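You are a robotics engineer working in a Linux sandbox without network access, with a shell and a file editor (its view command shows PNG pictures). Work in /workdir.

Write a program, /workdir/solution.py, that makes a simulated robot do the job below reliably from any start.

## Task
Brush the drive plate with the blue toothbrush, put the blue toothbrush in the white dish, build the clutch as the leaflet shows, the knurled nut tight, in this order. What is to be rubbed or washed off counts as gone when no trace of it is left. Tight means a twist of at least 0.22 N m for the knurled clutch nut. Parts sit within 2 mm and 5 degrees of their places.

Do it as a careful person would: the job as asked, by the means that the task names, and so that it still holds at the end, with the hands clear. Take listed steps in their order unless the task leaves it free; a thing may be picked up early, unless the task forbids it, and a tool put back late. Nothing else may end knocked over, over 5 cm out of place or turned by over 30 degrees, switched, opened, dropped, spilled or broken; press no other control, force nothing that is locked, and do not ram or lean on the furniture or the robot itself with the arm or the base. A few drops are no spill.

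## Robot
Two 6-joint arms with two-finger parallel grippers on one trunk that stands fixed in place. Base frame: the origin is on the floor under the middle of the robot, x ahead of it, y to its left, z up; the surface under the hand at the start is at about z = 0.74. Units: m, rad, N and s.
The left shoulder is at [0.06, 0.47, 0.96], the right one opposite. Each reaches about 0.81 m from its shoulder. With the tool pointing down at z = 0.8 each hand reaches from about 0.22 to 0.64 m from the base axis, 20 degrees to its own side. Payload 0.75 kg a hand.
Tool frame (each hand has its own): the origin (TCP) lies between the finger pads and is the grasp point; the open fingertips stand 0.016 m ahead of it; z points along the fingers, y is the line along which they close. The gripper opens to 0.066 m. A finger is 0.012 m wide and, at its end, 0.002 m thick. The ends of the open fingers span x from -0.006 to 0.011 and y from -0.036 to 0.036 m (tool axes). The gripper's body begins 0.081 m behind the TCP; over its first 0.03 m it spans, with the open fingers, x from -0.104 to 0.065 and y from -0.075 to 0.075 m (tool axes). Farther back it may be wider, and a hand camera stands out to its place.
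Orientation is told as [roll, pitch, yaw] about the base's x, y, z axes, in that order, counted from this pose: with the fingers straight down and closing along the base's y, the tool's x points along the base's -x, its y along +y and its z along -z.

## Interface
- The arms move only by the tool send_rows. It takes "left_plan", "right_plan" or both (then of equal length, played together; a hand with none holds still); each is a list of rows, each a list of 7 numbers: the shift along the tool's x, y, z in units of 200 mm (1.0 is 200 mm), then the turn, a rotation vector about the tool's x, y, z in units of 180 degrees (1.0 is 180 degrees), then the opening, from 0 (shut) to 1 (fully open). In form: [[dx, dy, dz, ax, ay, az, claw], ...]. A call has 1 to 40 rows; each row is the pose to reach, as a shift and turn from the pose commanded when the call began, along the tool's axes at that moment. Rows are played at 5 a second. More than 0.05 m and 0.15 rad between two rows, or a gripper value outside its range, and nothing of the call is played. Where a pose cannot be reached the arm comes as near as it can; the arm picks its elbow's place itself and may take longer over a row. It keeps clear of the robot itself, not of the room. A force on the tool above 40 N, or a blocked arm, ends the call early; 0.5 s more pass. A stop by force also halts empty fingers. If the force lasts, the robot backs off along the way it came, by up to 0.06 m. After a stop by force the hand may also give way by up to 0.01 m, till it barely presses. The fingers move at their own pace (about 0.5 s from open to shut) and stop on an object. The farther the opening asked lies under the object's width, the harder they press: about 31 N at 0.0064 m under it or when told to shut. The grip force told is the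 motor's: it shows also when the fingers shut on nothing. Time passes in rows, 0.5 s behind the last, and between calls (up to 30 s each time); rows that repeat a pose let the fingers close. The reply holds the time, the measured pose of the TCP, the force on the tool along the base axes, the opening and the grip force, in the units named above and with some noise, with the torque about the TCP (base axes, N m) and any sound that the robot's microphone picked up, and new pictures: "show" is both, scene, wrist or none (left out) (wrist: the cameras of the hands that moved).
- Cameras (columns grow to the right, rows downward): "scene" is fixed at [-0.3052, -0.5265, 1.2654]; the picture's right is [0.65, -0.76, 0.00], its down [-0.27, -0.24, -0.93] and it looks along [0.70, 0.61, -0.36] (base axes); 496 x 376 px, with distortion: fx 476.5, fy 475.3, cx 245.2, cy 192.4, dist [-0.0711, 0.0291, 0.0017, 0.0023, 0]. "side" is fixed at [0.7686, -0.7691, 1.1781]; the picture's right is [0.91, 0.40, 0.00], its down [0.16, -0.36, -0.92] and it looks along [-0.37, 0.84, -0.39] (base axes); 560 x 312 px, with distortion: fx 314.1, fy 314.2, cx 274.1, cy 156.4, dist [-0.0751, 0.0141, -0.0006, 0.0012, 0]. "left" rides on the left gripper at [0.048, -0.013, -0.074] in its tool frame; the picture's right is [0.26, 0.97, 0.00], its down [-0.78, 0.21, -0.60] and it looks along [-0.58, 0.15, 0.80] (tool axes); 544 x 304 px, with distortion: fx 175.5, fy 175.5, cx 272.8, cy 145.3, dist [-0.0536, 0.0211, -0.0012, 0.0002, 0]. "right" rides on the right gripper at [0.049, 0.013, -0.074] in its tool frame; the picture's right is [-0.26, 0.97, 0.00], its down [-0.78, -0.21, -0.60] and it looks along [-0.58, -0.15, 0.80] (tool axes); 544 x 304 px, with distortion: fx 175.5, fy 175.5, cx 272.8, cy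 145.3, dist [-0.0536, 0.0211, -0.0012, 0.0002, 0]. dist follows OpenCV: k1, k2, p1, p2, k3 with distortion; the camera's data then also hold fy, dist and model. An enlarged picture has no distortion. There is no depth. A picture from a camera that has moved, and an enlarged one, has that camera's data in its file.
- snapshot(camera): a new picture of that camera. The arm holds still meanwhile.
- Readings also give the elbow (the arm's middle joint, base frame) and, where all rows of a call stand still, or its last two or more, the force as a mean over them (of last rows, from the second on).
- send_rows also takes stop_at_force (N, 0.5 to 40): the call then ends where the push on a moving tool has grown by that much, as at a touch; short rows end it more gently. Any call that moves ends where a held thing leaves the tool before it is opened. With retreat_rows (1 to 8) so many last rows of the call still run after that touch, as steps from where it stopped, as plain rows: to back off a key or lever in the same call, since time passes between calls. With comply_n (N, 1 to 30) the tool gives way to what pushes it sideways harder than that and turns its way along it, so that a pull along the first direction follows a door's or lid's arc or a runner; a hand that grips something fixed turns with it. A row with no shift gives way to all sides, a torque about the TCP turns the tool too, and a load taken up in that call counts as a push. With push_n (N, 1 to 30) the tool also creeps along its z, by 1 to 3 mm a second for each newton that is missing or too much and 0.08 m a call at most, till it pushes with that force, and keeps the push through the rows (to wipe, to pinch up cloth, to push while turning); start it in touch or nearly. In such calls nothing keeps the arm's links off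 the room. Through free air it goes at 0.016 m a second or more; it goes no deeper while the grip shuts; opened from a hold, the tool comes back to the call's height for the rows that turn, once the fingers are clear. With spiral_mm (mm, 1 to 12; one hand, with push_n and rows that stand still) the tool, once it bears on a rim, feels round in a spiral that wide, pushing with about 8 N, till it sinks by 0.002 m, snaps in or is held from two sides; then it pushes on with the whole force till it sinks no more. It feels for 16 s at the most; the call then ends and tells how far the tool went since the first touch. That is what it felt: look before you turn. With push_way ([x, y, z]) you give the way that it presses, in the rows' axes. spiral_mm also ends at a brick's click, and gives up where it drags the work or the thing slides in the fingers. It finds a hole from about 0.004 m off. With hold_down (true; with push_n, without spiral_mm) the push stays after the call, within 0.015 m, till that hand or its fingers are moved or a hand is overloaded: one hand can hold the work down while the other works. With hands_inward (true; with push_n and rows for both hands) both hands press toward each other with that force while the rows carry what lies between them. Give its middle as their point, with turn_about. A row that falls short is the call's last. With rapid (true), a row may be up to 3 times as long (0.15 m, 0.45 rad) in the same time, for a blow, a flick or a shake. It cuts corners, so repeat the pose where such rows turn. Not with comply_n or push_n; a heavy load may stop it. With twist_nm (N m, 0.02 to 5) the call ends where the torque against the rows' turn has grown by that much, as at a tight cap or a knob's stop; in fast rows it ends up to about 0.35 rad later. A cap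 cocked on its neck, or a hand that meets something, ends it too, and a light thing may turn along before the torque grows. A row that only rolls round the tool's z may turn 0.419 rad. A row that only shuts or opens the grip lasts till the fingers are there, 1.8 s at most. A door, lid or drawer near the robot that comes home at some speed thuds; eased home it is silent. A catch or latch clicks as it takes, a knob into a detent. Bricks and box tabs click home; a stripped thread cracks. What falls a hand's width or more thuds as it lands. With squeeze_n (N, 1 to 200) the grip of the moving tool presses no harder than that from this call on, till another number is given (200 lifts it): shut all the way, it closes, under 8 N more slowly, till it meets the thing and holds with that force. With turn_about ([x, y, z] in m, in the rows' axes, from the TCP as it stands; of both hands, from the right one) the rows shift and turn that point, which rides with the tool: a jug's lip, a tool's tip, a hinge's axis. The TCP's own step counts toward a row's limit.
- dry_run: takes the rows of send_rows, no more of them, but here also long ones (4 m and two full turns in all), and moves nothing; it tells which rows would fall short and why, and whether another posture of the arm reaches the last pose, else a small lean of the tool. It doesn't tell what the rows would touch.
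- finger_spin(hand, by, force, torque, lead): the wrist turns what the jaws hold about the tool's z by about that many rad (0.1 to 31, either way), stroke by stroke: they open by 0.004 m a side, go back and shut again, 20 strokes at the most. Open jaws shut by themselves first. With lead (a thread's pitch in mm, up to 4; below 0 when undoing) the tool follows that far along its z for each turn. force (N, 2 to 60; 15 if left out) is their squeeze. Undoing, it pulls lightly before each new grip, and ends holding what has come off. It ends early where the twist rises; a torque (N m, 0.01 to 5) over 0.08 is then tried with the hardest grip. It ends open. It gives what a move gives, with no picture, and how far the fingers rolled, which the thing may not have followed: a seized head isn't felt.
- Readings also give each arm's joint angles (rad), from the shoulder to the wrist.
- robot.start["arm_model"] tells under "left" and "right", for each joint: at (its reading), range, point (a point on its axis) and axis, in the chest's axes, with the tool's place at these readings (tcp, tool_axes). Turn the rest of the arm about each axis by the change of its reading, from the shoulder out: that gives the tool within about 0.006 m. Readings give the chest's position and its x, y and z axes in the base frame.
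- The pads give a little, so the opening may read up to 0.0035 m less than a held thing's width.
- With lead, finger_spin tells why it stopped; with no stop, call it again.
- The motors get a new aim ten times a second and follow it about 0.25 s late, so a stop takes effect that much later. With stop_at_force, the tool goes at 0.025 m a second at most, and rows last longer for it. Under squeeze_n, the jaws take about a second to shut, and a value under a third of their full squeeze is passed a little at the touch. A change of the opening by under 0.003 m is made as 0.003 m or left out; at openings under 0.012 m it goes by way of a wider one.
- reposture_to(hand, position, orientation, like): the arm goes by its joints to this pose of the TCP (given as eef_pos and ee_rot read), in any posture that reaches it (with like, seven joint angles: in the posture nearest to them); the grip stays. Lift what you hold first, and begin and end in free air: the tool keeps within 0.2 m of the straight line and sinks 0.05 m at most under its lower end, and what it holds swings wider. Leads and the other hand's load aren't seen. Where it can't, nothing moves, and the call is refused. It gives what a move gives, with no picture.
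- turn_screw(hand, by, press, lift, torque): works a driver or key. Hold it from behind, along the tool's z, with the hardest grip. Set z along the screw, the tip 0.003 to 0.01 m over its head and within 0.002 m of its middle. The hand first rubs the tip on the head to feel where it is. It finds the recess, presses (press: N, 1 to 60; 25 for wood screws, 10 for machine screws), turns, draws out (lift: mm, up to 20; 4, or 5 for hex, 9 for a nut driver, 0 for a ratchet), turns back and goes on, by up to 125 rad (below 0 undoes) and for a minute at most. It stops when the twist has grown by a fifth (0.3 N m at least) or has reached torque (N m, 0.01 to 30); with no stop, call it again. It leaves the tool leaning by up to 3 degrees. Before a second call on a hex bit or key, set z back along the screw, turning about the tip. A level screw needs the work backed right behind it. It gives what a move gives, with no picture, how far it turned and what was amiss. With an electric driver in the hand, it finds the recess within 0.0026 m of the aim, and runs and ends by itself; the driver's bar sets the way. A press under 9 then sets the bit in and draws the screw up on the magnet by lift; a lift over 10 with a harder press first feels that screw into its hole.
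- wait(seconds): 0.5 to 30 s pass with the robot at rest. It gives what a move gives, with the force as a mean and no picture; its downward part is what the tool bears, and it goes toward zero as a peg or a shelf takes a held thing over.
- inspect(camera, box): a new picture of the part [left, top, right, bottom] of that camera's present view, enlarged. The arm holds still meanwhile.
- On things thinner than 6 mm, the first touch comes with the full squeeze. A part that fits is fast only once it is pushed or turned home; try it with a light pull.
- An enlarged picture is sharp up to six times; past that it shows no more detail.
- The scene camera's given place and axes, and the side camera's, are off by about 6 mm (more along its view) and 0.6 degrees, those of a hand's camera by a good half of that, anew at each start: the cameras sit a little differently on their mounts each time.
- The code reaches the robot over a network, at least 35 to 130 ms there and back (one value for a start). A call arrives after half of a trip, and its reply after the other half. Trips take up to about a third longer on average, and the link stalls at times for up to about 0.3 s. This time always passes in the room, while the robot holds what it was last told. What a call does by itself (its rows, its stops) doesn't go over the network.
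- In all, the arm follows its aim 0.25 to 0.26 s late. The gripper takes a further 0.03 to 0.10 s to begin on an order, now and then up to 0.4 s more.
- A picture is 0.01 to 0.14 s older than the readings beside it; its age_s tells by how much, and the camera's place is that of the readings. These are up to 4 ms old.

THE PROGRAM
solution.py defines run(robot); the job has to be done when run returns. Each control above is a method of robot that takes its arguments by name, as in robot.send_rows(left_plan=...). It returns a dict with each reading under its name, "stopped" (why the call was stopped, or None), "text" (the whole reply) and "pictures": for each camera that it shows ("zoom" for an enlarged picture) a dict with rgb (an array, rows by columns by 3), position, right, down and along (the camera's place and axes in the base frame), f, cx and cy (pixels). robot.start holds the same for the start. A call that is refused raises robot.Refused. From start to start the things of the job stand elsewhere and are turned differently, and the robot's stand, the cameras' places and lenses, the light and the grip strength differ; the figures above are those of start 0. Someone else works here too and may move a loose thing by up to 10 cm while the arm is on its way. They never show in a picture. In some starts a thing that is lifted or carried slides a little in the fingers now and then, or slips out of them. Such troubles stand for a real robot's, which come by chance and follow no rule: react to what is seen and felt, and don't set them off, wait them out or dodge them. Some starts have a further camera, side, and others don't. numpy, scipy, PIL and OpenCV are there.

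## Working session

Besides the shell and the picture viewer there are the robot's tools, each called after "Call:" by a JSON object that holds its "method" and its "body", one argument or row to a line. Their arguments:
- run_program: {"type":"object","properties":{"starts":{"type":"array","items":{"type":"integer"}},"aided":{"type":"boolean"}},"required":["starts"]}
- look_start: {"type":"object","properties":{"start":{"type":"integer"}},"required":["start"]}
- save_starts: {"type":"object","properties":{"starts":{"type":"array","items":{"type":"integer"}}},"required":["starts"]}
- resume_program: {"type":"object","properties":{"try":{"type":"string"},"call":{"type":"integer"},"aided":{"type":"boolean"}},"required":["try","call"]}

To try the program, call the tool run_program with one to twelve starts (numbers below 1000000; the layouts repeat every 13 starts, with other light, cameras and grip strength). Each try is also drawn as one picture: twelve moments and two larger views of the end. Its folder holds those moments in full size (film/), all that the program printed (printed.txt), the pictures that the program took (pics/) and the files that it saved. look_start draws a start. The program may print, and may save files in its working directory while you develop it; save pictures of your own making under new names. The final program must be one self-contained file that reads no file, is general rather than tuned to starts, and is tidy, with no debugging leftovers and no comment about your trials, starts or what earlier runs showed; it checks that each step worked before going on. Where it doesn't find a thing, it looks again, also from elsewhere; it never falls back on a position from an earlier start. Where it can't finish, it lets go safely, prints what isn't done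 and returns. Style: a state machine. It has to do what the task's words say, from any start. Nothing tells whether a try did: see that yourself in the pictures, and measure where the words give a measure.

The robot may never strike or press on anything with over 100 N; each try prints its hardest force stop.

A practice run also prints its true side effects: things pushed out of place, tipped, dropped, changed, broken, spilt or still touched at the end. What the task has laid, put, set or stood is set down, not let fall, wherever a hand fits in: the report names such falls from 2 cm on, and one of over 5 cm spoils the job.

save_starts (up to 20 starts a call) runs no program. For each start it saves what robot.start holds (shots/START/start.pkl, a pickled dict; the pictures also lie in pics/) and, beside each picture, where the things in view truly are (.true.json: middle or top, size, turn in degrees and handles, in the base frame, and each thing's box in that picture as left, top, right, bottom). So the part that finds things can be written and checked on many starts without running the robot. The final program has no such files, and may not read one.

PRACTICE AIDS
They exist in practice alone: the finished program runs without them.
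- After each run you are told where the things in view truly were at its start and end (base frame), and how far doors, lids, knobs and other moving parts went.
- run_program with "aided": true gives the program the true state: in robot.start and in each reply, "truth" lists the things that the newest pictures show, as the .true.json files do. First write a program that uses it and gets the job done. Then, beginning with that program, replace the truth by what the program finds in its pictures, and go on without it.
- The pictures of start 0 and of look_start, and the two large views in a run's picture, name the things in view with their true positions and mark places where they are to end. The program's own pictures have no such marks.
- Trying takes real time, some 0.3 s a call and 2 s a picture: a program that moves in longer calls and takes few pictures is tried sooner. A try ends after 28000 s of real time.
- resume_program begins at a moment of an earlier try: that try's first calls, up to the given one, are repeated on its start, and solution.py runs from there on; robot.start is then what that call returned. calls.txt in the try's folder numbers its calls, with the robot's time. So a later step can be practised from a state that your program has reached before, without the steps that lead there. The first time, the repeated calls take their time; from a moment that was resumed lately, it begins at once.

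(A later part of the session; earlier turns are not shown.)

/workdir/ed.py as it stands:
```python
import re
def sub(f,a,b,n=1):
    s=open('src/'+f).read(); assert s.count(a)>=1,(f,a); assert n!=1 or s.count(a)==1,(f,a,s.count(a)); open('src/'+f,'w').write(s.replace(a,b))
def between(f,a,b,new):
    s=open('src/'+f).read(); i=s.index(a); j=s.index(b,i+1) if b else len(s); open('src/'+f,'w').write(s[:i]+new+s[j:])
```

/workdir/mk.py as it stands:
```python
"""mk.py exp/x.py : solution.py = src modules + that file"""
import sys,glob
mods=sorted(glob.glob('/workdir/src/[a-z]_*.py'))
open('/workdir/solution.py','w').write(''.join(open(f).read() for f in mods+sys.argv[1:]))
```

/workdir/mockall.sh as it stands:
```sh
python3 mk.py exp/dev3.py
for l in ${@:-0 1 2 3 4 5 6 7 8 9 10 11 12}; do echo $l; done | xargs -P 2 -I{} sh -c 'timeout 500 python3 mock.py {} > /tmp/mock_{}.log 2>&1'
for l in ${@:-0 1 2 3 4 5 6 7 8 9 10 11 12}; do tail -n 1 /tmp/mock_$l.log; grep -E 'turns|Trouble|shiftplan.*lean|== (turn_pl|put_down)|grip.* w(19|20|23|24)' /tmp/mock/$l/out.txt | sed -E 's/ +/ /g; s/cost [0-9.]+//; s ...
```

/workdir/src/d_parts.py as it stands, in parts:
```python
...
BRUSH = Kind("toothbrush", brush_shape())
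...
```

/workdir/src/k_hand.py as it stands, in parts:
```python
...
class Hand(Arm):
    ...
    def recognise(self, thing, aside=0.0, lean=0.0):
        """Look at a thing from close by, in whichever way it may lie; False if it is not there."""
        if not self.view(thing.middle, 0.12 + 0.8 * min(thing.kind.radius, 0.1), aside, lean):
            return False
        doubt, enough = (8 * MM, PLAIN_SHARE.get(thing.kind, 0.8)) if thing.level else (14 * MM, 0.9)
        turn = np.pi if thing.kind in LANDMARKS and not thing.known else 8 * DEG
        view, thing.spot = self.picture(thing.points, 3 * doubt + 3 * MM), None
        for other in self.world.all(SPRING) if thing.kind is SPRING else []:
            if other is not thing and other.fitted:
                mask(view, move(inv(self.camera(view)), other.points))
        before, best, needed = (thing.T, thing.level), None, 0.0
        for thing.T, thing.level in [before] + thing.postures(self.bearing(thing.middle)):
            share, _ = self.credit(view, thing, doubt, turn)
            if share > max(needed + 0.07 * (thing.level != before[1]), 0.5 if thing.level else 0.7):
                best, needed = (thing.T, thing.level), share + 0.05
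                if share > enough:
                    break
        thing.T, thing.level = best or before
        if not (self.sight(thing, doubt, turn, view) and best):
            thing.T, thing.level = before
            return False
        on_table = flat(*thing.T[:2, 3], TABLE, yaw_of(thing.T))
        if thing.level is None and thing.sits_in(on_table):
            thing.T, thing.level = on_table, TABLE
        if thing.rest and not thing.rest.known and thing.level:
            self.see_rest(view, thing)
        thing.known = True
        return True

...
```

```bash
cd /workdir && cat mock.py; head -60 /tmp/mock/0/out.txt | cut -c1-200; grep -n "def brush_colours" -A32 src/*.py; grep -n "def postures" -B3 -A25 src/*.py
```

```text
"""kinematic stand-in (blank pictures, faked detection): python3 mock.py layout"""
import sys,pickle,json,os,copy,numpy as np,cv2
from scipy.spatial.transform import Rotation as Ro
FD=np.diag([-1.,1,-1])
JIGS={0:(.52,.22),1:(.62,.07),2:(.47,.17),3:(.57,.12),4:(.47,.17),5:(.52,.22),6:(.47,.12),7:(.52,.12),8:(.52,.12),9:(.52,.12),10:(.47,.12),11:(.52,.17),12:(.52,.22)}
HIDDEN={3:[(.709,.148),(.648,.402),(.598,.463)]}
class Refused(Exception): pass
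def frames():
    f=sys._getframe()
    while f: yield f; f=f.f_back
class Mock:
    Refused=Refused
    def __init__(s,lay):
        s.start=pickle.load(open(f'/workdir/shots/{lay}/start.pkl','rb')); th={}
        for c in s.start['pictures']:
            for t in json.load(open(f'/workdir/shots/{lay}/pics/000_{c}.true.json'))['things']: th[(t['name'],str(t.get('centre')))]=t
        s.truth=list(th.values()); s.r={k:v for k,v in s.start.items() if k!='pictures'}; s.T={}; s.M={}; s.calls=0; s.pics=0
        for h in('left','right'):
            T=np.eye(4); T[:3,3]=s.r[h+'_eef_pos']; T[:3,:3]=Ro.from_euler('xyz',s.r[h+'_ee_rot']).as_matrix()@FD; s.T[h]=T
            p=s.start['pictures'][h]; C=np.eye(4); C[:3,3]=p['position']; C[:3,:3]=np.c_[p['right'],p['down'],p['along']]; s.M[h]=np.linalg.inv(T)@C
    def reply(s,**k):
        for h,T in s.T.items(): s.r[h+'_eef_pos']=T[:3,3].copy(); s.r[h+'_ee_rot']=Ro.from_matrix(T[:3,:3]@FD).as_euler('xyz')
        s.calls+=1; s.r['time']+=.15; s.r['text']=''; s.r['stopped']=None; return dict(s.r,**k)
    def send_rows(s,left_plan=None,right_plan=None,**o):
        for h,plan in(('left',left_plan),('right',right_plan)):
            if plan is None: continue
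            assert 1<=len(plan)<=40; last=np.eye(4)
            for row in plan:
                D=np.eye(4); D[:3,3]=np.array(row[:3])*.2; D[:3,:3]=Ro.from_rotvec(np.array(row[3:6])*np.pi).as_matrix(); d=np.linalg.inv(last)@D; last=D
                rv=Ro.from_matrix(d[:3,:3]).as_rotvec(); a=np.linalg.norm(rv); t=np.linalg.norm(d[:3,3]); k=3 if o.get('rapid') else 1
                if t>.05*k or not 0<=row[6]<=1 or (a>.15*k and not(a<.419 and np.linalg.norm(rv[:2])<1e-3 and t<1e-3)): raise Refused('row %.3f %s'%(t,rv))
            s.T[h]=s.T[h]@last; s.r[h+'_width']=row[6]*.066 if row[6]>0 else s.closed(h); n=len(plan)
        s.r['time']+=.2*n+.5; r=s.reply()
        for f in frames():
            if f.f_code.co_name=='rub' and 'lag' in f.f_locals and f.f_locals['height']<0 and 'sides' in f.f_locals and f.f_locals['rubbed']<.55:
                a=-.007/.6; R=Ro.from_rotvec([0,0,a]).as_matrix(); c=np.array([.06,-.47,0]); r['right_eef_pos']=c+R@(r['right_eef_pos']-c); r['right_ee_rot']=Ro.from_matrix(R@s.T['right'][:3,:3]@FD).as_euler('xyz')
            if f.f_code.co_name=='tighten' and 'twist_nm' in o and f.f_locals['self'].turned>37: r['text']='the torque grew; commanded pose is now'
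        return r
    def closed(s,h):
        for f in frames():
            if f.f_code.co_name=='take' and 'grip' in f.f_locals: s.__dict__[h]=f.f_locals['grip'].width
        return s.__dict__[h]
    def wait(s,seconds): s.r['time']+=seconds; return s.reply()
    def pic(s,cam,box=None):
        p=dict(s.start['pictures'][cam]); s.pics+=1
        if cam in s.T:
            C=s.T[cam]@s.M[cam]; p.update(position=C[:3,3],right=C[:3,0],down=C[:3,1],along=C[:3,2],rgb=np.full_like(p['rgb'],90))
        if box is not None:
            z=p['rgb'].shape[1]/(box[2]-box[0]); p.update(f=p['f']*z,cx=(p['cx']-box[0])*z,cy=(p['cy']-box[1])*z)
        return p
    def snapshot(s,camera): return s.reply(pictures={camera:s.pic(camera)})
    def inspect(s,camera,box): return s.reply(pictures={'zoom':s.pic(camera,box)})
def fakes(G,m,lay):
    globals().update({k:v for k,v in G.items() if k not in('print','run','__name__')})
    def fake(view,shape,T,spread,others=()):
        f=Fit(T,.9,1000,np.eye(6)*1e6); f.score=.5; return f
    class FakeChart:
        def __init__(s,*a): pass
        def things(s,kind,world):
            out=[]
            if kind is JIG: out=[Thing(JIG,flat(*JIGS[lay],TABLE))]
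            if kind is LEAFLET: out=[Thing(LEAFLET,flat(JIGS[lay][0]+.19,JIGS[lay][1],TABLE)@pose(axes=rot([0,.436,0])))]
            for t in m.truth:
                if t['name']==NAMES.get(kind):
                    c=t.get('centre',t.get('top')); z=TABLE+REST*(kind in DISCS); th=Thing(kind,flat(c[0],c[1],z,t['yaw']*DEG+(np.pi/2 if kind is DISH else 0)),z); out.append(th)
                    if kind in DISCS: th.rest=Thing(DISC_REST,flat(c[0],c[1],TABLE,t['yaw']*DEG))
            if kind is SPRING: out+=[Thing(SPRING,flat(*p,TABLE)) for p in HIDDEN.get(lay,[]) if all(length(t.T[:2,3]-p)>.02 for t in out)]
            if kind is SPRING: out+=[Thing(SPRING,flat(.3+.05*k,.6,TABLE)) for k in range(7-len(out))]
            return [t for t in out if world.vacancy(kind,t.T[:2,3])>0]
    G['locate']=fake; G['other_disc']=lambda *a:False; G['Chart']=FakeChart; G['browning']=lambda v,T:np.zeros(16); G['refine']=lambda shape,T,*a,**k:fake(0,0,T,0); G['BaseHand'].learn_mount=lambda s,l:True; G['Hand'].keep=lambda *a,**k:None
    init=Arm.__init__
    def still(s,*a): init(s,*a); s.lag*=0
    Arm.__init__=still; Arm.learn=lambda s,t:None; Arm.burden=lambda s,w:None
if __name__=='__main__':
    lay=int(sys.argv[1]); src=open('/workdir/solution.py').read(); d=f'/tmp/mock/{lay}'; os.makedirs(d,exist_ok=True); os.chdir(d); G={}; exec(compile(src,'/workdir/solution.py','exec'),G)
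    m=Mock(lay); fakes(G,m,lay); G['run'](m); print(lay,'time %.0f'%m.r['time'],'calls',m.calls,'pics',m.pics,open('out.txt').read().strip().split('\n')[-1])
== calibrate_left t=0 cpu 0 
  -1 sight jig 0.90 1000 [ 0. -0.  0.  0.  0.  0.]  
  -1 sight jig 0.90 1000 [ 0. -0.  0.  0.  0.  0.]  
  -1 sight jig 0.90 1000 [-0.  0.  0.  0.  0.  0.]  
  -1 sight jig 0.90 1000 [0. 0. 0. 0. 0. 0.]  
  -1 sight jig 0.90 1000 [ 0. -0.  0.  0.  0.  0.]  
  stock True jig(520,219) leafle(710,220) dish(516,-233) toothb(425,-91) disc r(624,383) fricti(624,383) disc r(500,594) fricti(500,594) disc r(602,32) steel (602,32) spring(434,395) drive (376,10) kn
== calibrate_right t=94 cpu 1 
  -1 sight drive plate 0.90 1000 [-0. -0.  0.  0.  0.  0.]  
  -1 sight drive plate 0.90 1000 [-0. -0.  0.  0.  0.  0.]  
  -1 sight drive plate 0.90 1000 [ 0. -0.  0.  0.  0.  0.]  
  -1 sight drive plate 0.90 1000 [-0. -0. -0.  0.  0.  0.]  
  -1 sight drive plate 0.90 1000 [-0.  0. -0.  0.  0.  0.]  
  -1 sight drive plate 0.90 1000 [-0.  0. -0.  0.  0.  0.]  
  -1 sight drive plate 0.90 1000 [-0.  0.  0.  0.  0.  0.]  
== survey t=201 cpu 1 
  stock True jig(520,219) drive (375,9) leafle(710,220) dish(516,-233) toothb(425,-91) disc r(624,383) fricti(624,383) disc r(500,594) fricti(500,594) disc r(602,32) steel (602,32) spring(434,395) knu
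== take_brush t=201 cpu 1 
  -1 sight toothbrush 0.90 1000 [ 0. -0.  0.  0.  0.  0.]  
== search t=227 cpu 1 
  -1 sight toothbrush 0.90 1000 [ 0. -0.  0.  0.  0.  0.]  
  -1 sight toothbrush 0.90 1000 [ 0. -0.  0.  0.  0.  0.]  
  -1 sight toothbrush 0.90 1000 [-0. -0.  0.  0.  0.  0.]  
  -1 sight toothbrush 0.90 1000 [-0. -0.  0.  0.  0.  0.]  
  -1 sight toothbrush 0.90 1000 [ 0. -0.  0.  0.  0.  0.]  
  -1 sight toothbrush 0.90 1000 [ 0. -0.  0.  0.  0.  0.]  
  -1 sight toothbrush 0.90 1000 [0. 0. 0. 0. 0. 0.]  
  -1 sight toothbrush 0.90 1000 [0. 0. 0. 0. 0. 0.]  
Trouble: no toothbrush is to be found.
== recover t=367 cpu 2 
== take_brush t=369 cpu 2 
  -1 sight toothbrush 0.90 1000 [ 0. -0. -0.  0.  0.  0.]  
== search t=396 cpu 2 
  -1 sight toothbrush 0.90 1000 [-0. -0.  0.  0.  0.  0.]  
  -1 sight toothbrush 0.90 1000 [-0. -0.  0.  0.  0.  0.]  
  -1 sight toothbrush 0.90 1000 [0. 0. 0. 0. 0. 0.]  
  -1 sight toothbrush 0.90 1000 [0. 0. 0. 0. 0. 0.]  
  -1 sight toothbrush 0.90 1000 [ 0. -0.  0.  0.  0.  0.]  
  -1 sight toothbrush 0.90 1000 [ 0. -0.  0.  0.  0.  0.]  
  -1 sight toothbrush 0.90 1000 [0. 0. 0. 0. 0. 0.]  
  -1 sight toothbrush 0.90 1000 [0. 0. 0. 0. 0. 0.]  
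Trouble: no toothbrush is to be found.
== recover t=536 cpu 3 
== take_brush t=538 cpu 3 
  -1 sight toothbrush 0.90 1000 [ 0.  0. -0.  0.  0.  0.]  
== search t=565 cpu 3 
  -1 sight toothbrush 0.90 1000 [ 0. -0. -0.  0.  0.  0.]  
  -1 sight toothbrush 0.90 1000 [ 0. -0. -0.  0.  0.  0.]  
  -1 sight toothbrush 0.90 1000 [ 0.  0. -0.  0.  0.  0.]  
  -1 sight toothbrush 0.90 1000 [ 0.  0. -0.  0.  0.  0.]  
  -1 sight toothbrush 0.90 1000 [-0. -0.  0.  0.  0.  0.]  
  -1 sight toothbrush 0.90 1000 [-0. -0.  0.  0.  0.  0.]  
  -1 sight toothbrush 0.90 1000 [0. 0. 0. 0. 0. 0.]  
  -1 sight toothbrush 0.90 1000 [0. 0. 0. 0. 0. 0.]  
Trouble: no toothbrush is to be found.
Traceback (most recent call last):
  File "/workdir/solution.py", line 2172, in run
    state = state and state()
                      ~~~~~^^
  File "/workdir/solution.py", line 2721, in g
src/i_b_chart.py:143:def brush_colours(view, T, fallen):
src/i_b_chart.py-144-    """Whether a toothbrush at this pose in the camera has a blue handle, and a head that shows
src/i_b_chart.py-145-    its blue back or, if it has fallen over, its tufts."""
src/i_b_chart.py-146-    def along(start, end, z):
src/i_b_chart.py-147-        pixels = view.pixels(move(T, np.linspace((start, 0, z), (end, 0, z), 30) * MM))
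src/i_b_chart.py-148-        colours = view.sample(pixels[None], view.rgb)[0][view.open_at(pixels)] + 6.0
src/i_b_chart.py-149-        if len(colours) < 8:
src/i_b_chart.py-150-            return True, False
src/i_b_chart.py-151-        blue = np.mean(colours[:, 2] > 1.45 * colours[:, 0]) > 0.4
src/i_b_chart.py-152-        return blue, not blue and np.median(np.abs(np.diff(np.log(colours[:, 0])))) > 0.04
src/i_b_chart.py-153-
src/i_b_chart.py-154-    return along(-80, 20, 21)[0] and (along(54, 86, 9)[1] if fallen else along(54, 86, 19)[0])
src/i_b_chart.py-155-
src/i_b_chart.py-156-
src/i_b_chart.py-157-def browning(view, T):
src/i_b_chart.py-158-    """How much browner than the table each sixteenth of the drive plate's face is; nan where hidden."""
src/i_b_chart.py-159-    angles = spokes(128, FIRST_SECTOR + np.pi / 128)[:, None]
src/i_b_chart.py-160-
src/i_b_chart.py-161-    def tint(points):
src/i_b_chart.py-162-        pixels = view.pixels(move(T, points))
src/i_b_chart.py-163-        colour = view.sample(pixels, view.rgb).astype(float)
src/i_b_chart.py-164-        hidden = PLATE.shape.hides(points.reshape(-1, 3) + UP * 3 * MM, inv(T)[:3, 3], 2 * MM)
src/i_b_chart.py-165-        in_hole = np.linalg.norm(points[:, :, None, :2] - HOLES[:, :2], axis=3).min(2) < 8.5 * MM
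src/i_b_chart.py-166-        shown = view.open_at(pixels) & (colour.max(2) < 248) & ~hidden.reshape(in_hole.shape) & ~in_hole
src/i_b_chart.py-167-        return np.ma.array(np.log((colour[..., 0] + 3) / (colour[..., 2] + 3)), mask=~shown)
src/i_b_chart.py-168-
src/i_b_chart.py-169-    face = tint(polar(np.arange(28, 54, 2) * MM, angles, FACE)).reshape(16, -1)
src/i_b_chart.py-170-    table = np.ma.median(tint(polar(np.arange(68, 84, 2) * MM, angles)))
src/i_b_chart.py-171-    return np.where(face.count(1) > 20, np.ma.filled(np.ma.median(face, 1) - table, np.nan), np.nan)
src/i_b_chart.py-172-
src/i_b_chart.py-173-
src/i_b_chart.py-174-FIRST_SECTOR = -4 * DEG
src/i_b_chart.py-175-CLEAN = 0.185               # bare steel is no browner than this
src/i_a_world.py-41-        back = carry(pose(axes=self.T[:3, :3].T))
src/i_a_world.py-42-        return back @ scatter([doubt, doubt, rise], [tilt, tilt, turn]) @ back.T
src/i_a_world.py-43-
src/i_a_world.py:44:    def postures(self, bearing, steepest=0.4):
src/i_a_world.py-45-        """The other ways in which the thing may lie at its place, with their levels."""
src/i_a_world.py-46-        upright = flat(*self.T[:3, 3], yaw_of(self.T))
src/i_a_world.py-47-        if self.kind is BRUSH:
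src/i_a_world.py-48-            ground = flat(*self.T[:2, 3], TABLE, yaw_of(self.T))
src/i_a_world.py-49-            ways = [(ground @ T, TABLE) for T in (ON_BRISTLES, *FALLEN)] + [(ground, None)]
src/i_a_world.py-50-            return [(T @ flat(0, 0, 0, turn), level) for T, level in ways for turn in (0, np.pi)]
src/i_a_world.py-51-        if self.kind is SPRING:
src/i_a_world.py-52-            on_side = pose((-SPRING.height / 2, 0, SPRING.radius), rot([0, np.pi / 2, 0]))
src/i_a_world.py-53-            return [(flat(*self.T[:3, 3], bearing + yaw) @ on_side, self.level)
src/i_a_world.py-54-                    for yaw in np.arange(100, 270, 20) * DEG if not self.lying]
src/i_a_world.py-55-        leans = [polar(lean, spokes(round(1 + 23 * lean))) for lean in np.arange(0, steepest + 0.1, 0.2)]
src/i_a_world.py-56-        return [(upright @ pose(axes=rot(lean)), None) for lean in np.vstack(leans) if self.kind is not DISH]
src/i_a_world.py-57-
src/i_a_world.py-58-
src/i_a_world.py-59-AWKWARD = 8                 # the cost of a pose that is taken only for want of a better one
src/i_a_world.py-60-
src/i_a_world.py-61-
src/i_a_world.py-62-class World:
src/i_a_world.py-63-    """The things that are known, and the room that they leave."""
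src/i_a_world.py-64-
src/i_a_world.py-65-    CARRY = 45 * MM             # nothing travels lower than this over the table
src/i_a_world.py-66-
src/i_a_world.py-67-    def __init__(self):
src/i_a_world.py-68-        self.things = []
src/i_a_world.py-69-        self.ground = np.zeros((0, 2))      # points where things were found, so that there is table
```

```bash
cd /workdir && sed -i "s/G\['other_disc'\]=lambda \*a:False;/G['other_disc']=lambda *a:False; G['brush_colours']=lambda *a:True;/" mock.py && cat > e1.py <<'EOF'
from ed import *
sub('k_hand.py','''            if share > max(needed + 0.07 * (thing.level != before[1]), 0.5 if thing.level else 0.7):''','''            least = 0.7 if thing.level is None else 0.6 if thing.kind is BRUSH else 0.5
            if share > max(needed + 0.07 * (thing.level != before[1]), least):''')
EOF
python3 e1.py; ./mockall.sh 2>&1 | grep -E '^[0-9]+ time|Trouble' | cut -c1-200; python3 mk.py exp/dev3.py
```

```text
0 time 1310 calls 560 pics 155 The job is done.
1 time 1573 calls 686 pics 170 The job is done.
2 time 1349 calls 574 pics 159 The job is done.
3 time 1508 calls 630 pics 170 The job is done.
4 time 1282 calls 556 pics 155 The job is done.
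5 time 1389 calls 583 pics 161 The job is done.
6 time 1276 calls 557 pics 155 The job is done.
7 time 1375 calls 580 pics 161 The job is done.
8 time 1363 calls 577 pics 161 The job is done.
9 time 1436 calls 600 pics 166 The job is done.
10 time 1244 calls 548 pics 155 The job is done.
11 time 1389 calls 584 pics 161 The job is done.
12 time 1341 calls 575 pics 159 The job is done.
```

Call:
{"method": "run_program", "body": {
  "starts": [89,81,82,84],
  "aided": true
}}

```text
start 89: the program ran to its end; ended at 1742 s after 733 calls; force stops 0; side effects: none; picture: runs/040_start89/film.png
truly, at the start (base frame, m): blue toothbrush middle [0.413, -0.114, 0.755], turned -2.0 degrees; drive plate middle [0.414, 0.015, 0.757], turned -103.0 degrees; brush dish top [0.495, -0.284, 0.744], turned -112.0 degrees; friction disc middle [0.584, 0.332, 0.756], turned -93.0 degrees; steel disc middle [0.579, -0.046, 0.755], turned -88.0 degrees; friction disc middle [0.594, 0.521, 0.756], turned -115.0 degrees; clutch spring middle [0.463, 0.261, 0.751], turned -78.0 degrees; clutch spring middle [0.323, 0.357, 0.751], turned -104.0 degrees; clutch spring middle [0.484, 0.41, 0.751], turned 77.0 degrees; clutch spring middle [0.564, 0.42, 0.751], turned 68.0 degrees; clutch spring middle [0.492, 0.331, 0.751], turned 48.0 degrees; clutch spring middle [0.487, 0.53, 0.751], turned -61.0 degrees; clutch spring middle [0.476, 0.295, 0.751], turned -77.0 degrees; spring cover middle [0.36, 0.244, 0.746], turned 77.0 degrees; knurled clutch nut middle [0.396, 0.133, 0.747], turned 154.0 degrees; brush rest middle [0.391, -0.113, 0.748], turned -1.0 degrees
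truly, at the end (base frame, m): blue toothbrush middle [0.5, -0.284, 0.748], turned -30.0 degrees; drive plate middle [0.52, 0.17, 0.809], turned -89.0 degrees; brush dish top [0.495, -0.284, 0.744], turned -112.0 degrees; friction disc middle [0.52, 0.17, 0.788], turned -135.0 degrees; steel disc middle [0.52, 0.17, 0.791], turned -150.0 degrees; friction disc middle [0.52, 0.17, 0.793], turned -136.0 degrees; clutch spring middle [0.484, 0.179, 0.806], turned -122.0 degrees; clutch spring middle [0.549, 0.144, 0.806], turned 16.0 degrees; clutch spring middle [0.519, 0.131, 0.806], turned 92.0 degrees; clutch spring middle [0.49, 0.147, 0.806], turned 37.0 degrees; clutch spring middle [0.506, 0.205, 0.806], turned 33.0 degrees; clutch spring middle [0.558, 0.176, 0.806], turned -31.0 degrees; clutch spring middle [0.539, 0.203, 0.806], turned -88.0 degrees; spring cover middle [0.52, 0.17, 0.823], turned 84.0 degrees; knurled clutch nut middle [0.52, 0.17, 0.837], turned -180.0 degrees; wooden rest middle [0.594, 0.521, 0.747], turned -115.0 degrees

start 81: the program ran to its end; ended at 2093 s after 857 calls; force stops 0; side effects: none; picture: runs/040_start81/film.png
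truly, at the start (base frame, m): blue toothbrush middle [0.435, -0.189, 0.755], turned -3.0 degrees; drive plate middle [0.454, -0.068, 0.757], turned 21.0 degrees; brush dish top [0.545, -0.323, 0.744], turned -106.0 degrees; friction disc middle [0.654, 0.312, 0.756], turned -79.0 degrees; steel disc middle [0.649, -0.062, 0.755], turned -66.0 degrees; friction disc middle [0.682, 0.483, 0.756], turned -88.0 degrees; clutch spring middle [0.707, 0.148, 0.751], turned 50.0 degrees; clutch spring middle [0.6, 0.462, 0.751], turned 157.0 degrees; clutch spring middle [0.648, 0.401, 0.751], turned -102.0 degrees; clutch spring middle [0.546, 0.233, 0.751], turned -17.0 degrees; clutch spring middle [0.427, 0.371, 0.751], turned 124.0 degrees; clutch spring middle [0.546, 0.371, 0.751], turned 95.0 degrees; clutch spring middle [0.494, 0.241, 0.751], turned 51.0 degrees; spring cover middle [0.414, 0.114, 0.746], turned -153.0 degrees; knurled clutch nut middle [0.396, 0.325, 0.747], turned -102.0 degrees; brush rest middle [0.414, -0.188, 0.748], turned -3.0 degrees
truly, at the end (base frame, m): blue toothbrush middle [0.55, -0.324, 0.748], turned -8.0 degrees; drive plate middle [0.57, 0.12, 0.809], turned -90.0 degrees; brush dish top [0.545, -0.323, 0.744], turned -106.0 degrees; friction disc middle [0.57, 0.12, 0.793], turned -90.0 degrees; steel disc middle [0.57, 0.119, 0.791], turned -30.0 degrees; friction disc middle [0.57, 0.12, 0.788], turned -133.0 degrees; clutch spring middle [0.608, 0.125, 0.806], turned 4.0 degrees; clutch spring middle [0.539, 0.098, 0.806], turned 144.0 degrees; clutch spring middle [0.556, 0.155, 0.806], turned -117.0 degrees; clutch spring middle [0.534, 0.131, 0.806], turned -17.0 degrees; clutch spring middle [0.599, 0.094,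 0.806], turned -160.0 degrees; clutch spring middle [0.59, 0.152, 0.806], turned 126.0 degrees; clutch spring middle [0.568, 0.081, 0.806], turned 145.0 degrees; spring cover middle [0.569, 0.119, 0.823], turned -77.0 degrees; knurled clutch nut middle [0.57, 0.12, 0.837], turned -67.0 degrees; white dish middle [0.545, -0.323, 0.75], turned -106.0 degrees

start 82: the program ran to its end; ended at 1675 s after 699 calls; force stops 0; side effects: none; picture: runs/040_start82/film.png
truly, at the start (base frame, m): blue toothbrush middle [0.382, -0.13, 0.755], turned 5.0 degrees; drive plate middle [0.346, 0.005, 0.757], turned 114.0 degrees; brush dish top [0.435, -0.24, 0.744], turned -85.0 degrees; friction disc middle [0.489, 0.343, 0.756], turned -109.0 degrees; steel disc middle [0.556, -0.021, 0.755], turned -92.0 degrees; friction disc middle [0.534, 0.527, 0.756], turned -98.0 degrees; clutch spring middle [0.331, 0.445, 0.751], turned 17.0 degrees; clutch spring middle [0.332, 0.385, 0.751], turned -80.0 degrees; clutch spring middle [0.613, 0.164, 0.751], turned -99.0 degrees; clutch spring middle [0.54, 0.062, 0.751], turned -153.0 degrees; clutch spring middle [0.554, 0.442, 0.751], turned 57.0 degrees; clutch spring middle [0.593, 0.324, 0.751], turned -24.0 degrees; clutch spring middle [0.619, 0.099, 0.751], turned -145.0 degrees; spring cover middle [0.29, 0.178, 0.746], turned 156.0 degrees; knurled clutch nut middle [0.385, 0.309, 0.747], turned 5.0 degrees; brush rest middle [0.361, -0.131, 0.748], turned 5.0 degrees
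truly, at the end (base frame, m): blue toothbrush middle [0.438, -0.24, 0.748], turned 12.0 degrees; drive plate middle [0.47, 0.17, 0.809], turned -91.0 degrees; brush dish top [0.435, -0.24, 0.744], turned -85.0 degrees; friction disc middle [0.47, 0.17, 0.793], turned -133.0 degrees; steel disc middle [0.47, 0.17, 0.791], turned -30.0 degrees; friction disc middle [0.47, 0.17, 0.788], turned -132.0 degrees; clutch spring middle [0.434, 0.181, 0.806], turned -28.0 degrees; clutch spring middle [0.457, 0.206, 0.806], turned -95.0 degrees; clutch spring middle [0.467, 0.132, 0.806], turned -143.0 degrees; clutch spring middle [0.498, 0.144, 0.806], turned 163.0 degrees; clutch spring middle [0.439, 0.149, 0.806], turned -54.0 degrees; clutch spring middle [0.509, 0.175, 0.806], turned 170.0 degrees; spring cover middle [0.47, 0.17, 0.823], turned 173.0 degrees; knurled clutch nut middle [0.47, 0.17, 0.837], turned 15.0 degrees; wooden rest middle [0.534, 0.527, 0.747], turned -97.0 degrees; wooden rest middle [0.489, 0.343, 0.747], turned -109.0 degrees

start 84: the program ran to its end; ended at 1591 s after 675 calls; force stops 0; side effects: none; picture: runs/040_start84/film.png
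truly, at the start (base frame, m): blue toothbrush middle [0.465, -0.189, 0.755], turned 17.0 degrees; drive plate middle [0.339, -0.005, 0.757], turned -13.0 degrees; brush dish top [0.481, -0.346, 0.744], turned -78.0 degrees; friction disc middle [0.508, 0.296, 0.756], turned -107.0 degrees; steel disc middle [0.525, -0.071, 0.755], turned -101.0 degrees; friction disc middle [0.528, 0.487, 0.756], turned -106.0 degrees; clutch spring middle [0.355, 0.419, 0.751], turned -110.0 degrees; clutch spring middle [0.571, 0.395, 0.751], turned 54.0 degrees; clutch spring middle [0.367, 0.595, 0.751], turned 98.0 degrees; clutch spring middle [0.607, 0.345, 0.751], turned 94.0 degrees; clutch spring middle [0.401, 0.343, 0.751], turned 13.0 degrees; clutch spring middle [0.361, 0.107, 0.751], turned -177.0 degrees; clutch spring middle [0.604, 0.126, 0.751], turned -35.0 degrees; spring cover middle [0.333, 0.221, 0.746], turned -107.0 degrees; knurled clutch nut middle [0.323, 0.326, 0.747], turned -62.0 degrees; brush rest middle [0.445, -0.195, 0.748], turned 17.0 degrees
truly, at the end (base frame, m): blue toothbrush middle [0.483, -0.346, 0.748], turned 12.0 degrees; drive plate middle [0.47, 0.12, 0.809], turned -90.0 degrees; brush dish top [0.481, -0.346, 0.744], turned -78.0 degrees; friction disc middle [0.47, 0.12, 0.788], turned -135.0 degrees; steel disc middle [0.47, 0.12, 0.791], turned -30.0 degrees; friction disc middle [0.471, 0.12, 0.793], turned -135.0 degrees; clutch spring middle [0.468, 0.082, 0.806], turned -35.0 degrees; clutch spring middle [0.439, 0.098, 0.806], turned 25.0 degrees; clutch spring middle [0.499, 0.094, 0.806], turned 175.0 degrees; clutch spring middle [0.434, 0.131, 0.806], turned 63.0 degrees; clutch spring middle [0.49, 0.153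, 0.806], turned -2.0 degrees; clutch spring middle [0.457, 0.155, 0.806], turned -161.0 degrees; clutch spring middle [0.509, 0.126, 0.806], turned -65.0 degrees; spring cover middle [0.47, 0.12, 0.823], turned -111.0 degrees; knurled clutch nut middle [0.47, 0.12, 0.837], turned -58.0 degrees; wooden rest middle [0.528, 0.487, 0.747], turned -106.0 degrees
```

```bash
cd /workdir; for d in runs/040_*; do echo "$(basename $d): $(grep -E 'Trouble|The job is done|Not done|right_brush' $d/out.txt | uniq -c | tr '\n' ';')"; cat $d/printed.txt | tail -5; done; ls runs/040_start89 | grep -v jpg; cat runs/040_start89/out.txt | sed -n '20,75p' | cut -c1-190
```

```text
040_start81:       4 Trouble: the spring is out of reach.;      1 Trouble: the steel disc does not sit in its place.;      1 Trouble: the fingers missed the steel disc.;      1 The job is done.;
040_start82:       1 The job is done.;
040_start84:       1 The job is done.;
040_start89:       1 The job is done.;
calls.txt
film
film.png
log.pkl
out.txt
pics
printed.txt
solution.py
== survey t=212 cpu 10 
  stock True jig(514,174) drive (411,18) leafle(685,43) dish(495,-280) toothb(411,-110) disc r(585,526) fricti(585,526) disc r(579,337) fricti(579,337) disc r(577,-41) steel (577,-41) spring
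== take_brush t=212 cpu 15 
  33 sight toothbrush 0.99 148 [-1.5 -0.3  0.3 -0.  -0.   0.7]  T(413,-114,15) d[-4  3 -1] y-2/-1 t177
  grip right t18 h -42 s0.505 w12 
  34 sight toothbrush 0.90 62 [-1.1 -0.6  0.8  0.  -0.2  0.3]  T(413,-114,15) d[-5  3  0] y-2/-1 t177
  take [-0.   0.4  0.1] [-0.1  0.4  2.4] w32.0
  closed [0.8 0.7 0.2] [-0.7 -0.4  4.7] w11.1
  35 hold toothbrush 1.00 49 [-1.6  0.   1.  -0.1  0.6  0.4] w11.1 wide 1.00 T(413,-112,51) d[-6  2  1] y-1/-1 t178

== rub t=260 cpu 16 
  36 sight drive plate 0.75 179 [ 0.2  0.1 -0.2 -0.   0.1 -0.3]  T(414,15,17) d[-3  3  0] y-103/-103 t0
  37 hold toothbrush 1.00 50 [ 1.4  0.1 -0.5  0.  -0.5 -0.1] w11.1 wide 1.00 T(450,-94,85) d[-4  1  1] y54/54 t165
  stroke want 18 at 7 r42 skew 14 half 16 rubcost 1.4 t21 h -45 s0.515
 2.5:1.7/-2/1N 1.4:1.6/-2/5N 0.4:1.5/3/2N -0.6:1.2/-1/5N -1.5:1.1/-0/6N -2.3:1.4/7/8N -2.3:1.2/11/5N -1.6:0.8/8/7N -1.6:0.7/7/5N -1.6:0.4/6/4N
== rub t=303 cpu 17 
  38 sight drive plate 0.70 169 [ 1.4  2.7 -0.1 -0.1  0.1  1.5]  T(416,13,17) d[-2  3  0] y-102/-102 t0
  39 hold toothbrush 0.96 51 [ 0.8  0.2  1.2  0.1  0.7 -0.1] w11.2 wide 0.96 T(449,-93,86) d[-4  2 -1] y54/54 t164
  stroke want 64 at 76 r47 skew 31 half 9 rubcost 3.1 t22 h  45 s0.560
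 4.1:2.2/0/1N 2.7:1.4/1/2N 1.8:1.6/7/2N 1.8:1.3/5/2N 1.8:1.3/9/3N 1.8:1.5/9/4N 1.8:1.2/5/2N 1.8:1.5/7/1N 1.8:1.2/6/4N
== rub t=356 cpu 18 
  40 sight drive plate 0.79 193 [ 9.5 10.5  0.  -0.   0.2  1.7]  T(425,2,17) d[-3  2  0] y-100/-100 t0
  41 hold toothbrush 0.98 49 [ 0.3  0.1  1.   0.1  0.8 -0.1] w11.1 wide 1.00 T(452,-95,89) d[-4  1  0] y54/55 t163
  stroke want 108 at 109 r47 skew -4 half 9 rubcost 2.0 t23 h  45 s0.579
 2.5:1.5/-0/3N 1.6:1.7/10/3N 1.6:1.2/11/3N 2.3:1.1/9/3N 2.3:1.3/-2/1N 1.4:2.3/10/4N 2.1:2.2/-1/4N 0.7:2.1/13/7N 1.4:2.1/11/4N 2.1:2.0/4/6N 2.1:2.1/1/2N 0.7:2.0/3/2N -0.6:2.0/-3/2N -1.8:2.1/4
== rub t=428 cpu 19 
  42 sight drive plate 0.77 198 [-5.3  6.9  0.1  0.2  0.2 -1.2]  T(432,6,17) d[-2  2  0] y-101/-101 t0
  43 hold toothbrush 0.98 48 [ 0.3  0.3  1.6 -0.   0.9 -0.3] w10.9 wide 0.98 T(459,-106,92) d[-4  1  1] y52/53 t163
  stroke want 154 at 166 r52 skew 49 half 12 rubcost 3.3 t24 h -30 s0.586
 3.0:1.6/-2/1N 2.0:1.6/11/4N 2.7:1.3/13/3N 3.4:1.3/9/4N 3.4:1.0/11/4N 4.1:1.9/1/4N 2.8:1.4/11/4N 3.5:1.5/10/3N 3.5:2.0/-2/3N 2.2:1.4/8/7N 2.2:1.4/9/4N 2.2:1.6/4/4N
== rub t=480 cpu 20 
  44 sight drive plate 0.78 206 [ -6.7   9.2  -0.1   0.2   0.1 -13.6]  T(443,10,17) d[-3  3  0] y-115/-115 t0
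  45 hold toothbrush 0.96 47 [ 0.8  0.2 -0.2  0.  -0.4  0. ] w10.9 wide 0.96 T(461,-110,79) d[-5  1  0] y52/52 t165
  stroke want -162 at -162 r52 skew 45 half 12 rubcost 2.8 t24 h -15 s0.582
 2.7:1.7/17/4N 3.4:1.4/14/3N 4.1:1.5/8/3N 4.1:1.4/8/1N 4.1:1.3/10/3N 4.8:1.6/8/3N 4.8:1.9/9/2N
== rub t=519 cpu 21 
  46 sight drive plate 0.82 211 [-10.9  -2.1   0.4   0.1   0.1  10.2]  T(446,21,17) d[-4  3  0] y-105/-105 t0
  47 hold toothbrush 1.00 50 [ 0.8  0.7 -0.6  0.  -1.  -0.3] w10.9 wide 1.00 T(472,-104,82) d[-5  1  1] y51/52 t166
  stroke want -116 at -116 r52 skew -7 half 12 rubcost 2.3 t23 h -15 s0.556
 2.4:1.0/9/3N 2.4:0.8/14/4N 3.1:0.7/6/3N 3.1:0.6/3/5N 2.4:0.7/6/3N 2.4:0.9/5/4N 2.4:0.7/3/3N 1.7:0.6/4/7N 1.7:0.8/2/6N 1.0:0.5/10/6N 1.0:0.6/6/5N
== rub t=568 cpu 23 
  48 sight drive plate 0.81 182 [ -4.4 -11.2  -0.2   0.2   0.    0.8]  T(436,28,17) d[-3  3  0] y-104/-104 t0
  49 hold toothbrush 0.98 48 [ 0.2 -0.5  1.4  0.1  0.8  0.3] w11.1 wide 0.98 T(472,-96,78) d[-4  1  1] y52/52 t168
  stroke want -71 at -72 r47 skew -38 half 9 rubcost 2.6 t24 h  -0 s0.514
 2.9:1.5/6/4N 2.9:1.6/2/2N 1.8:1.4/7/3N 1.8:1.1/8/5N 1.8:1.0/12/5N 2.5:0.9/6/2N 2.5:0.9/5/4N 2.5:1.2/1/1N 1.7:0.9/5/4N 1.7:0.8/7/3N 1.7:1.1/1/3N 0.9:1.0/3/4N 0.2:1.1/6/2N 0.2:0.9/7/4N 0.2:0.
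== rub t=634 cpu 24 
  50 sight drive plate 0.78 168 [  7.7  -6.1   0.4   0.3  -0.1 -17.1]  T(428,22,17) d[-3  3  1] y-121/-121 t0
  51 hold toothbrush 1.00 49 [0.6 0.2 1.4 0.1 0.9 0.1] w11.1 wide 1.00 T(463,-85,80) d[-4  1  1] y53/54 t168
  stroke want -26 at -27 r42 skew 7 half 16 rubcost 1.5 t25 h  75 s0.560
 3.0:1.9/-3/1N 1.7:1.1/-4/2N 1.0:0.7/6/4N 1.0:0.3/6/5N 1.0:0.7/-1/3N 0.3:0.8/-3/4N -0.4:0.5/5/5N -0.4:0.3/12/6N 0.3:-0.0/7/4N 0.3:0.1/-2/2N -0.4:0.1/2/6N -1.1:0.2/11/7N -0.4:0.0/11/5N
== inspect_plate t=686 cpu 25 
  52 sight drive plate 0.80 180 [-0.3 -9.7 -0.2  0.1  0.  -2.4]  T(420,28,17) d[-3  2  0] y-123/-123 t0
  53 sight drive plate 0.62 145 [ 0.7 -0.   0.2  0.3 -0.1  0. ]  T(420,28,17) d[-4  2  0] y-123/-123 t0
  tint  11  10  12  14  14  14  14  15  16 nan nan  14  13  13  12  12
  54 sight drive plate 0.59 118 [ 0.6 -0.1 -0.5  0.1  0.1 -0.1]  T(420,28,17) d[-4  2  0] y-123/-123 t0
  tint  12  14  15  14  14  14  13 nan nan  16  16 nan nan nan  14  13
```

```bash
cd /workdir && grep -n -E '==|Trouble|shiftplan|cost' runs/040_start81/out.txt | cut -c1-170 | sed -n '12,75p'
```

```text
48:  stroke want 154 at 154 r47 skew -34 half 12 rubcost 2.2 t15 h  -0 s0.498
50:== rub t=518 cpu 20 
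53:  stroke want -162 at -162 r42 skew 24 half 16 rubcost 1.8 t16 h -90 s0.533
55:== rub t=562 cpu 21 
58:  stroke want -116 at -116 r42 skew 21 half 16 rubcost 0.8 t16 h -45 s0.494
60:== rub t=599 cpu 22 
63:  stroke want -71 at -83 r47 skew -3 half 9 rubcost 2.4 t17 h -30 s0.495
65:== rub t=651 cpu 23 
68:  stroke want -26 at -14 r47 skew 19 half 12 rubcost 2.7 t18 h  59 s0.564
70:== inspect_plate t=705 cpu 24 
78:== stow t=726 cpu 26 
85:== clear_jig t=748 cpu 27 
86:== shift t=748 cpu 27 
87:  shiftplan left spring c inf False cpu 0
88:  shiftplan right spring c inf False cpu 0
89:Trouble: the spring is out of reach.
90:== recover t=748 cpu 27 
91:== clear_jig t=750 cpu 27 
92:== shift t=750 cpu 27 
93:  shiftplan left spring c inf False cpu 0
94:  shiftplan right spring c inf False cpu 0
95:Trouble: the spring is out of reach.
96:== recover t=750 cpu 27 
97:== clear_jig t=752 cpu 27 
98:== shift t=752 cpu 27 
99:  shiftplan left spring c inf False cpu 0
100:  shiftplan right spring c inf False cpu 0
101:Trouble: the spring is out of reach.
102:== recover t=752 cpu 27 
103:== clear_jig t=752 cpu 27 
104:== shift t=752 cpu 27 
105:  shiftplan left spring c inf False cpu 0
106:  shiftplan right spring c inf False cpu 0
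107:Trouble: the spring is out of reach.
108:== recover t=752 cpu 27 
109:== clear_jig t=752 cpu 27 
110:== take_part t=752 cpu 27 friction disc
113:  cost 0.6  grip left t25 h  -3 s0.537 w24 
118:== fit_part t=790 cpu 28 friction disc
124:== check_seat t=814 cpu 29 
126:== take_part t=814 cpu 29 steel disc
129:== shift t=840 cpu 29 
130:  shiftplan left steel disc c inf False cpu 0
131:  shiftplan right steel disc c 8.2 ('(394,-14) lean 4', 't49 h -68 s0.501') cpu 3
134:  shiftplan right steel disc c 8.2 ('(395,-14) lean 4', 't49 h -68 s0.501') cpu 3
142:== take_part t=890 cpu 36 steel disc
144:  cost 3.3  grip left t44 h  44 s0.517 w23 
149:== fit_part t=944 cpu 38 steel disc
160:== check_seat t=988 cpu 39 
164:Trouble: the steel disc does not sit in its place.
165:== recover t=998 cpu 40 
166:== take_part t=1000 cpu 40 steel disc
168:  cost 23.8== shift t=1004 cpu 41 
169:  shiftplan left steel disc c inf False cpu 0
170:  shiftplan right steel disc c inf False cpu 0
176:Trouble: the fingers missed the steel disc.
177:== recover t=1028 cpu 41 
178:== take_part t=1030 cpu 41 steel disc
180:  cost 22.7== shift t=1035 cpu 42 
181:  shiftplan left steel disc c inf False cpu 0
182:  shiftplan right steel disc c inf False cpu 0
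188:== fit_part t=1056 cpu 43 steel disc
193:== check_seat t=1085 cpu 43 
195:== take_part t=1085 cpu 43 friction disc
```

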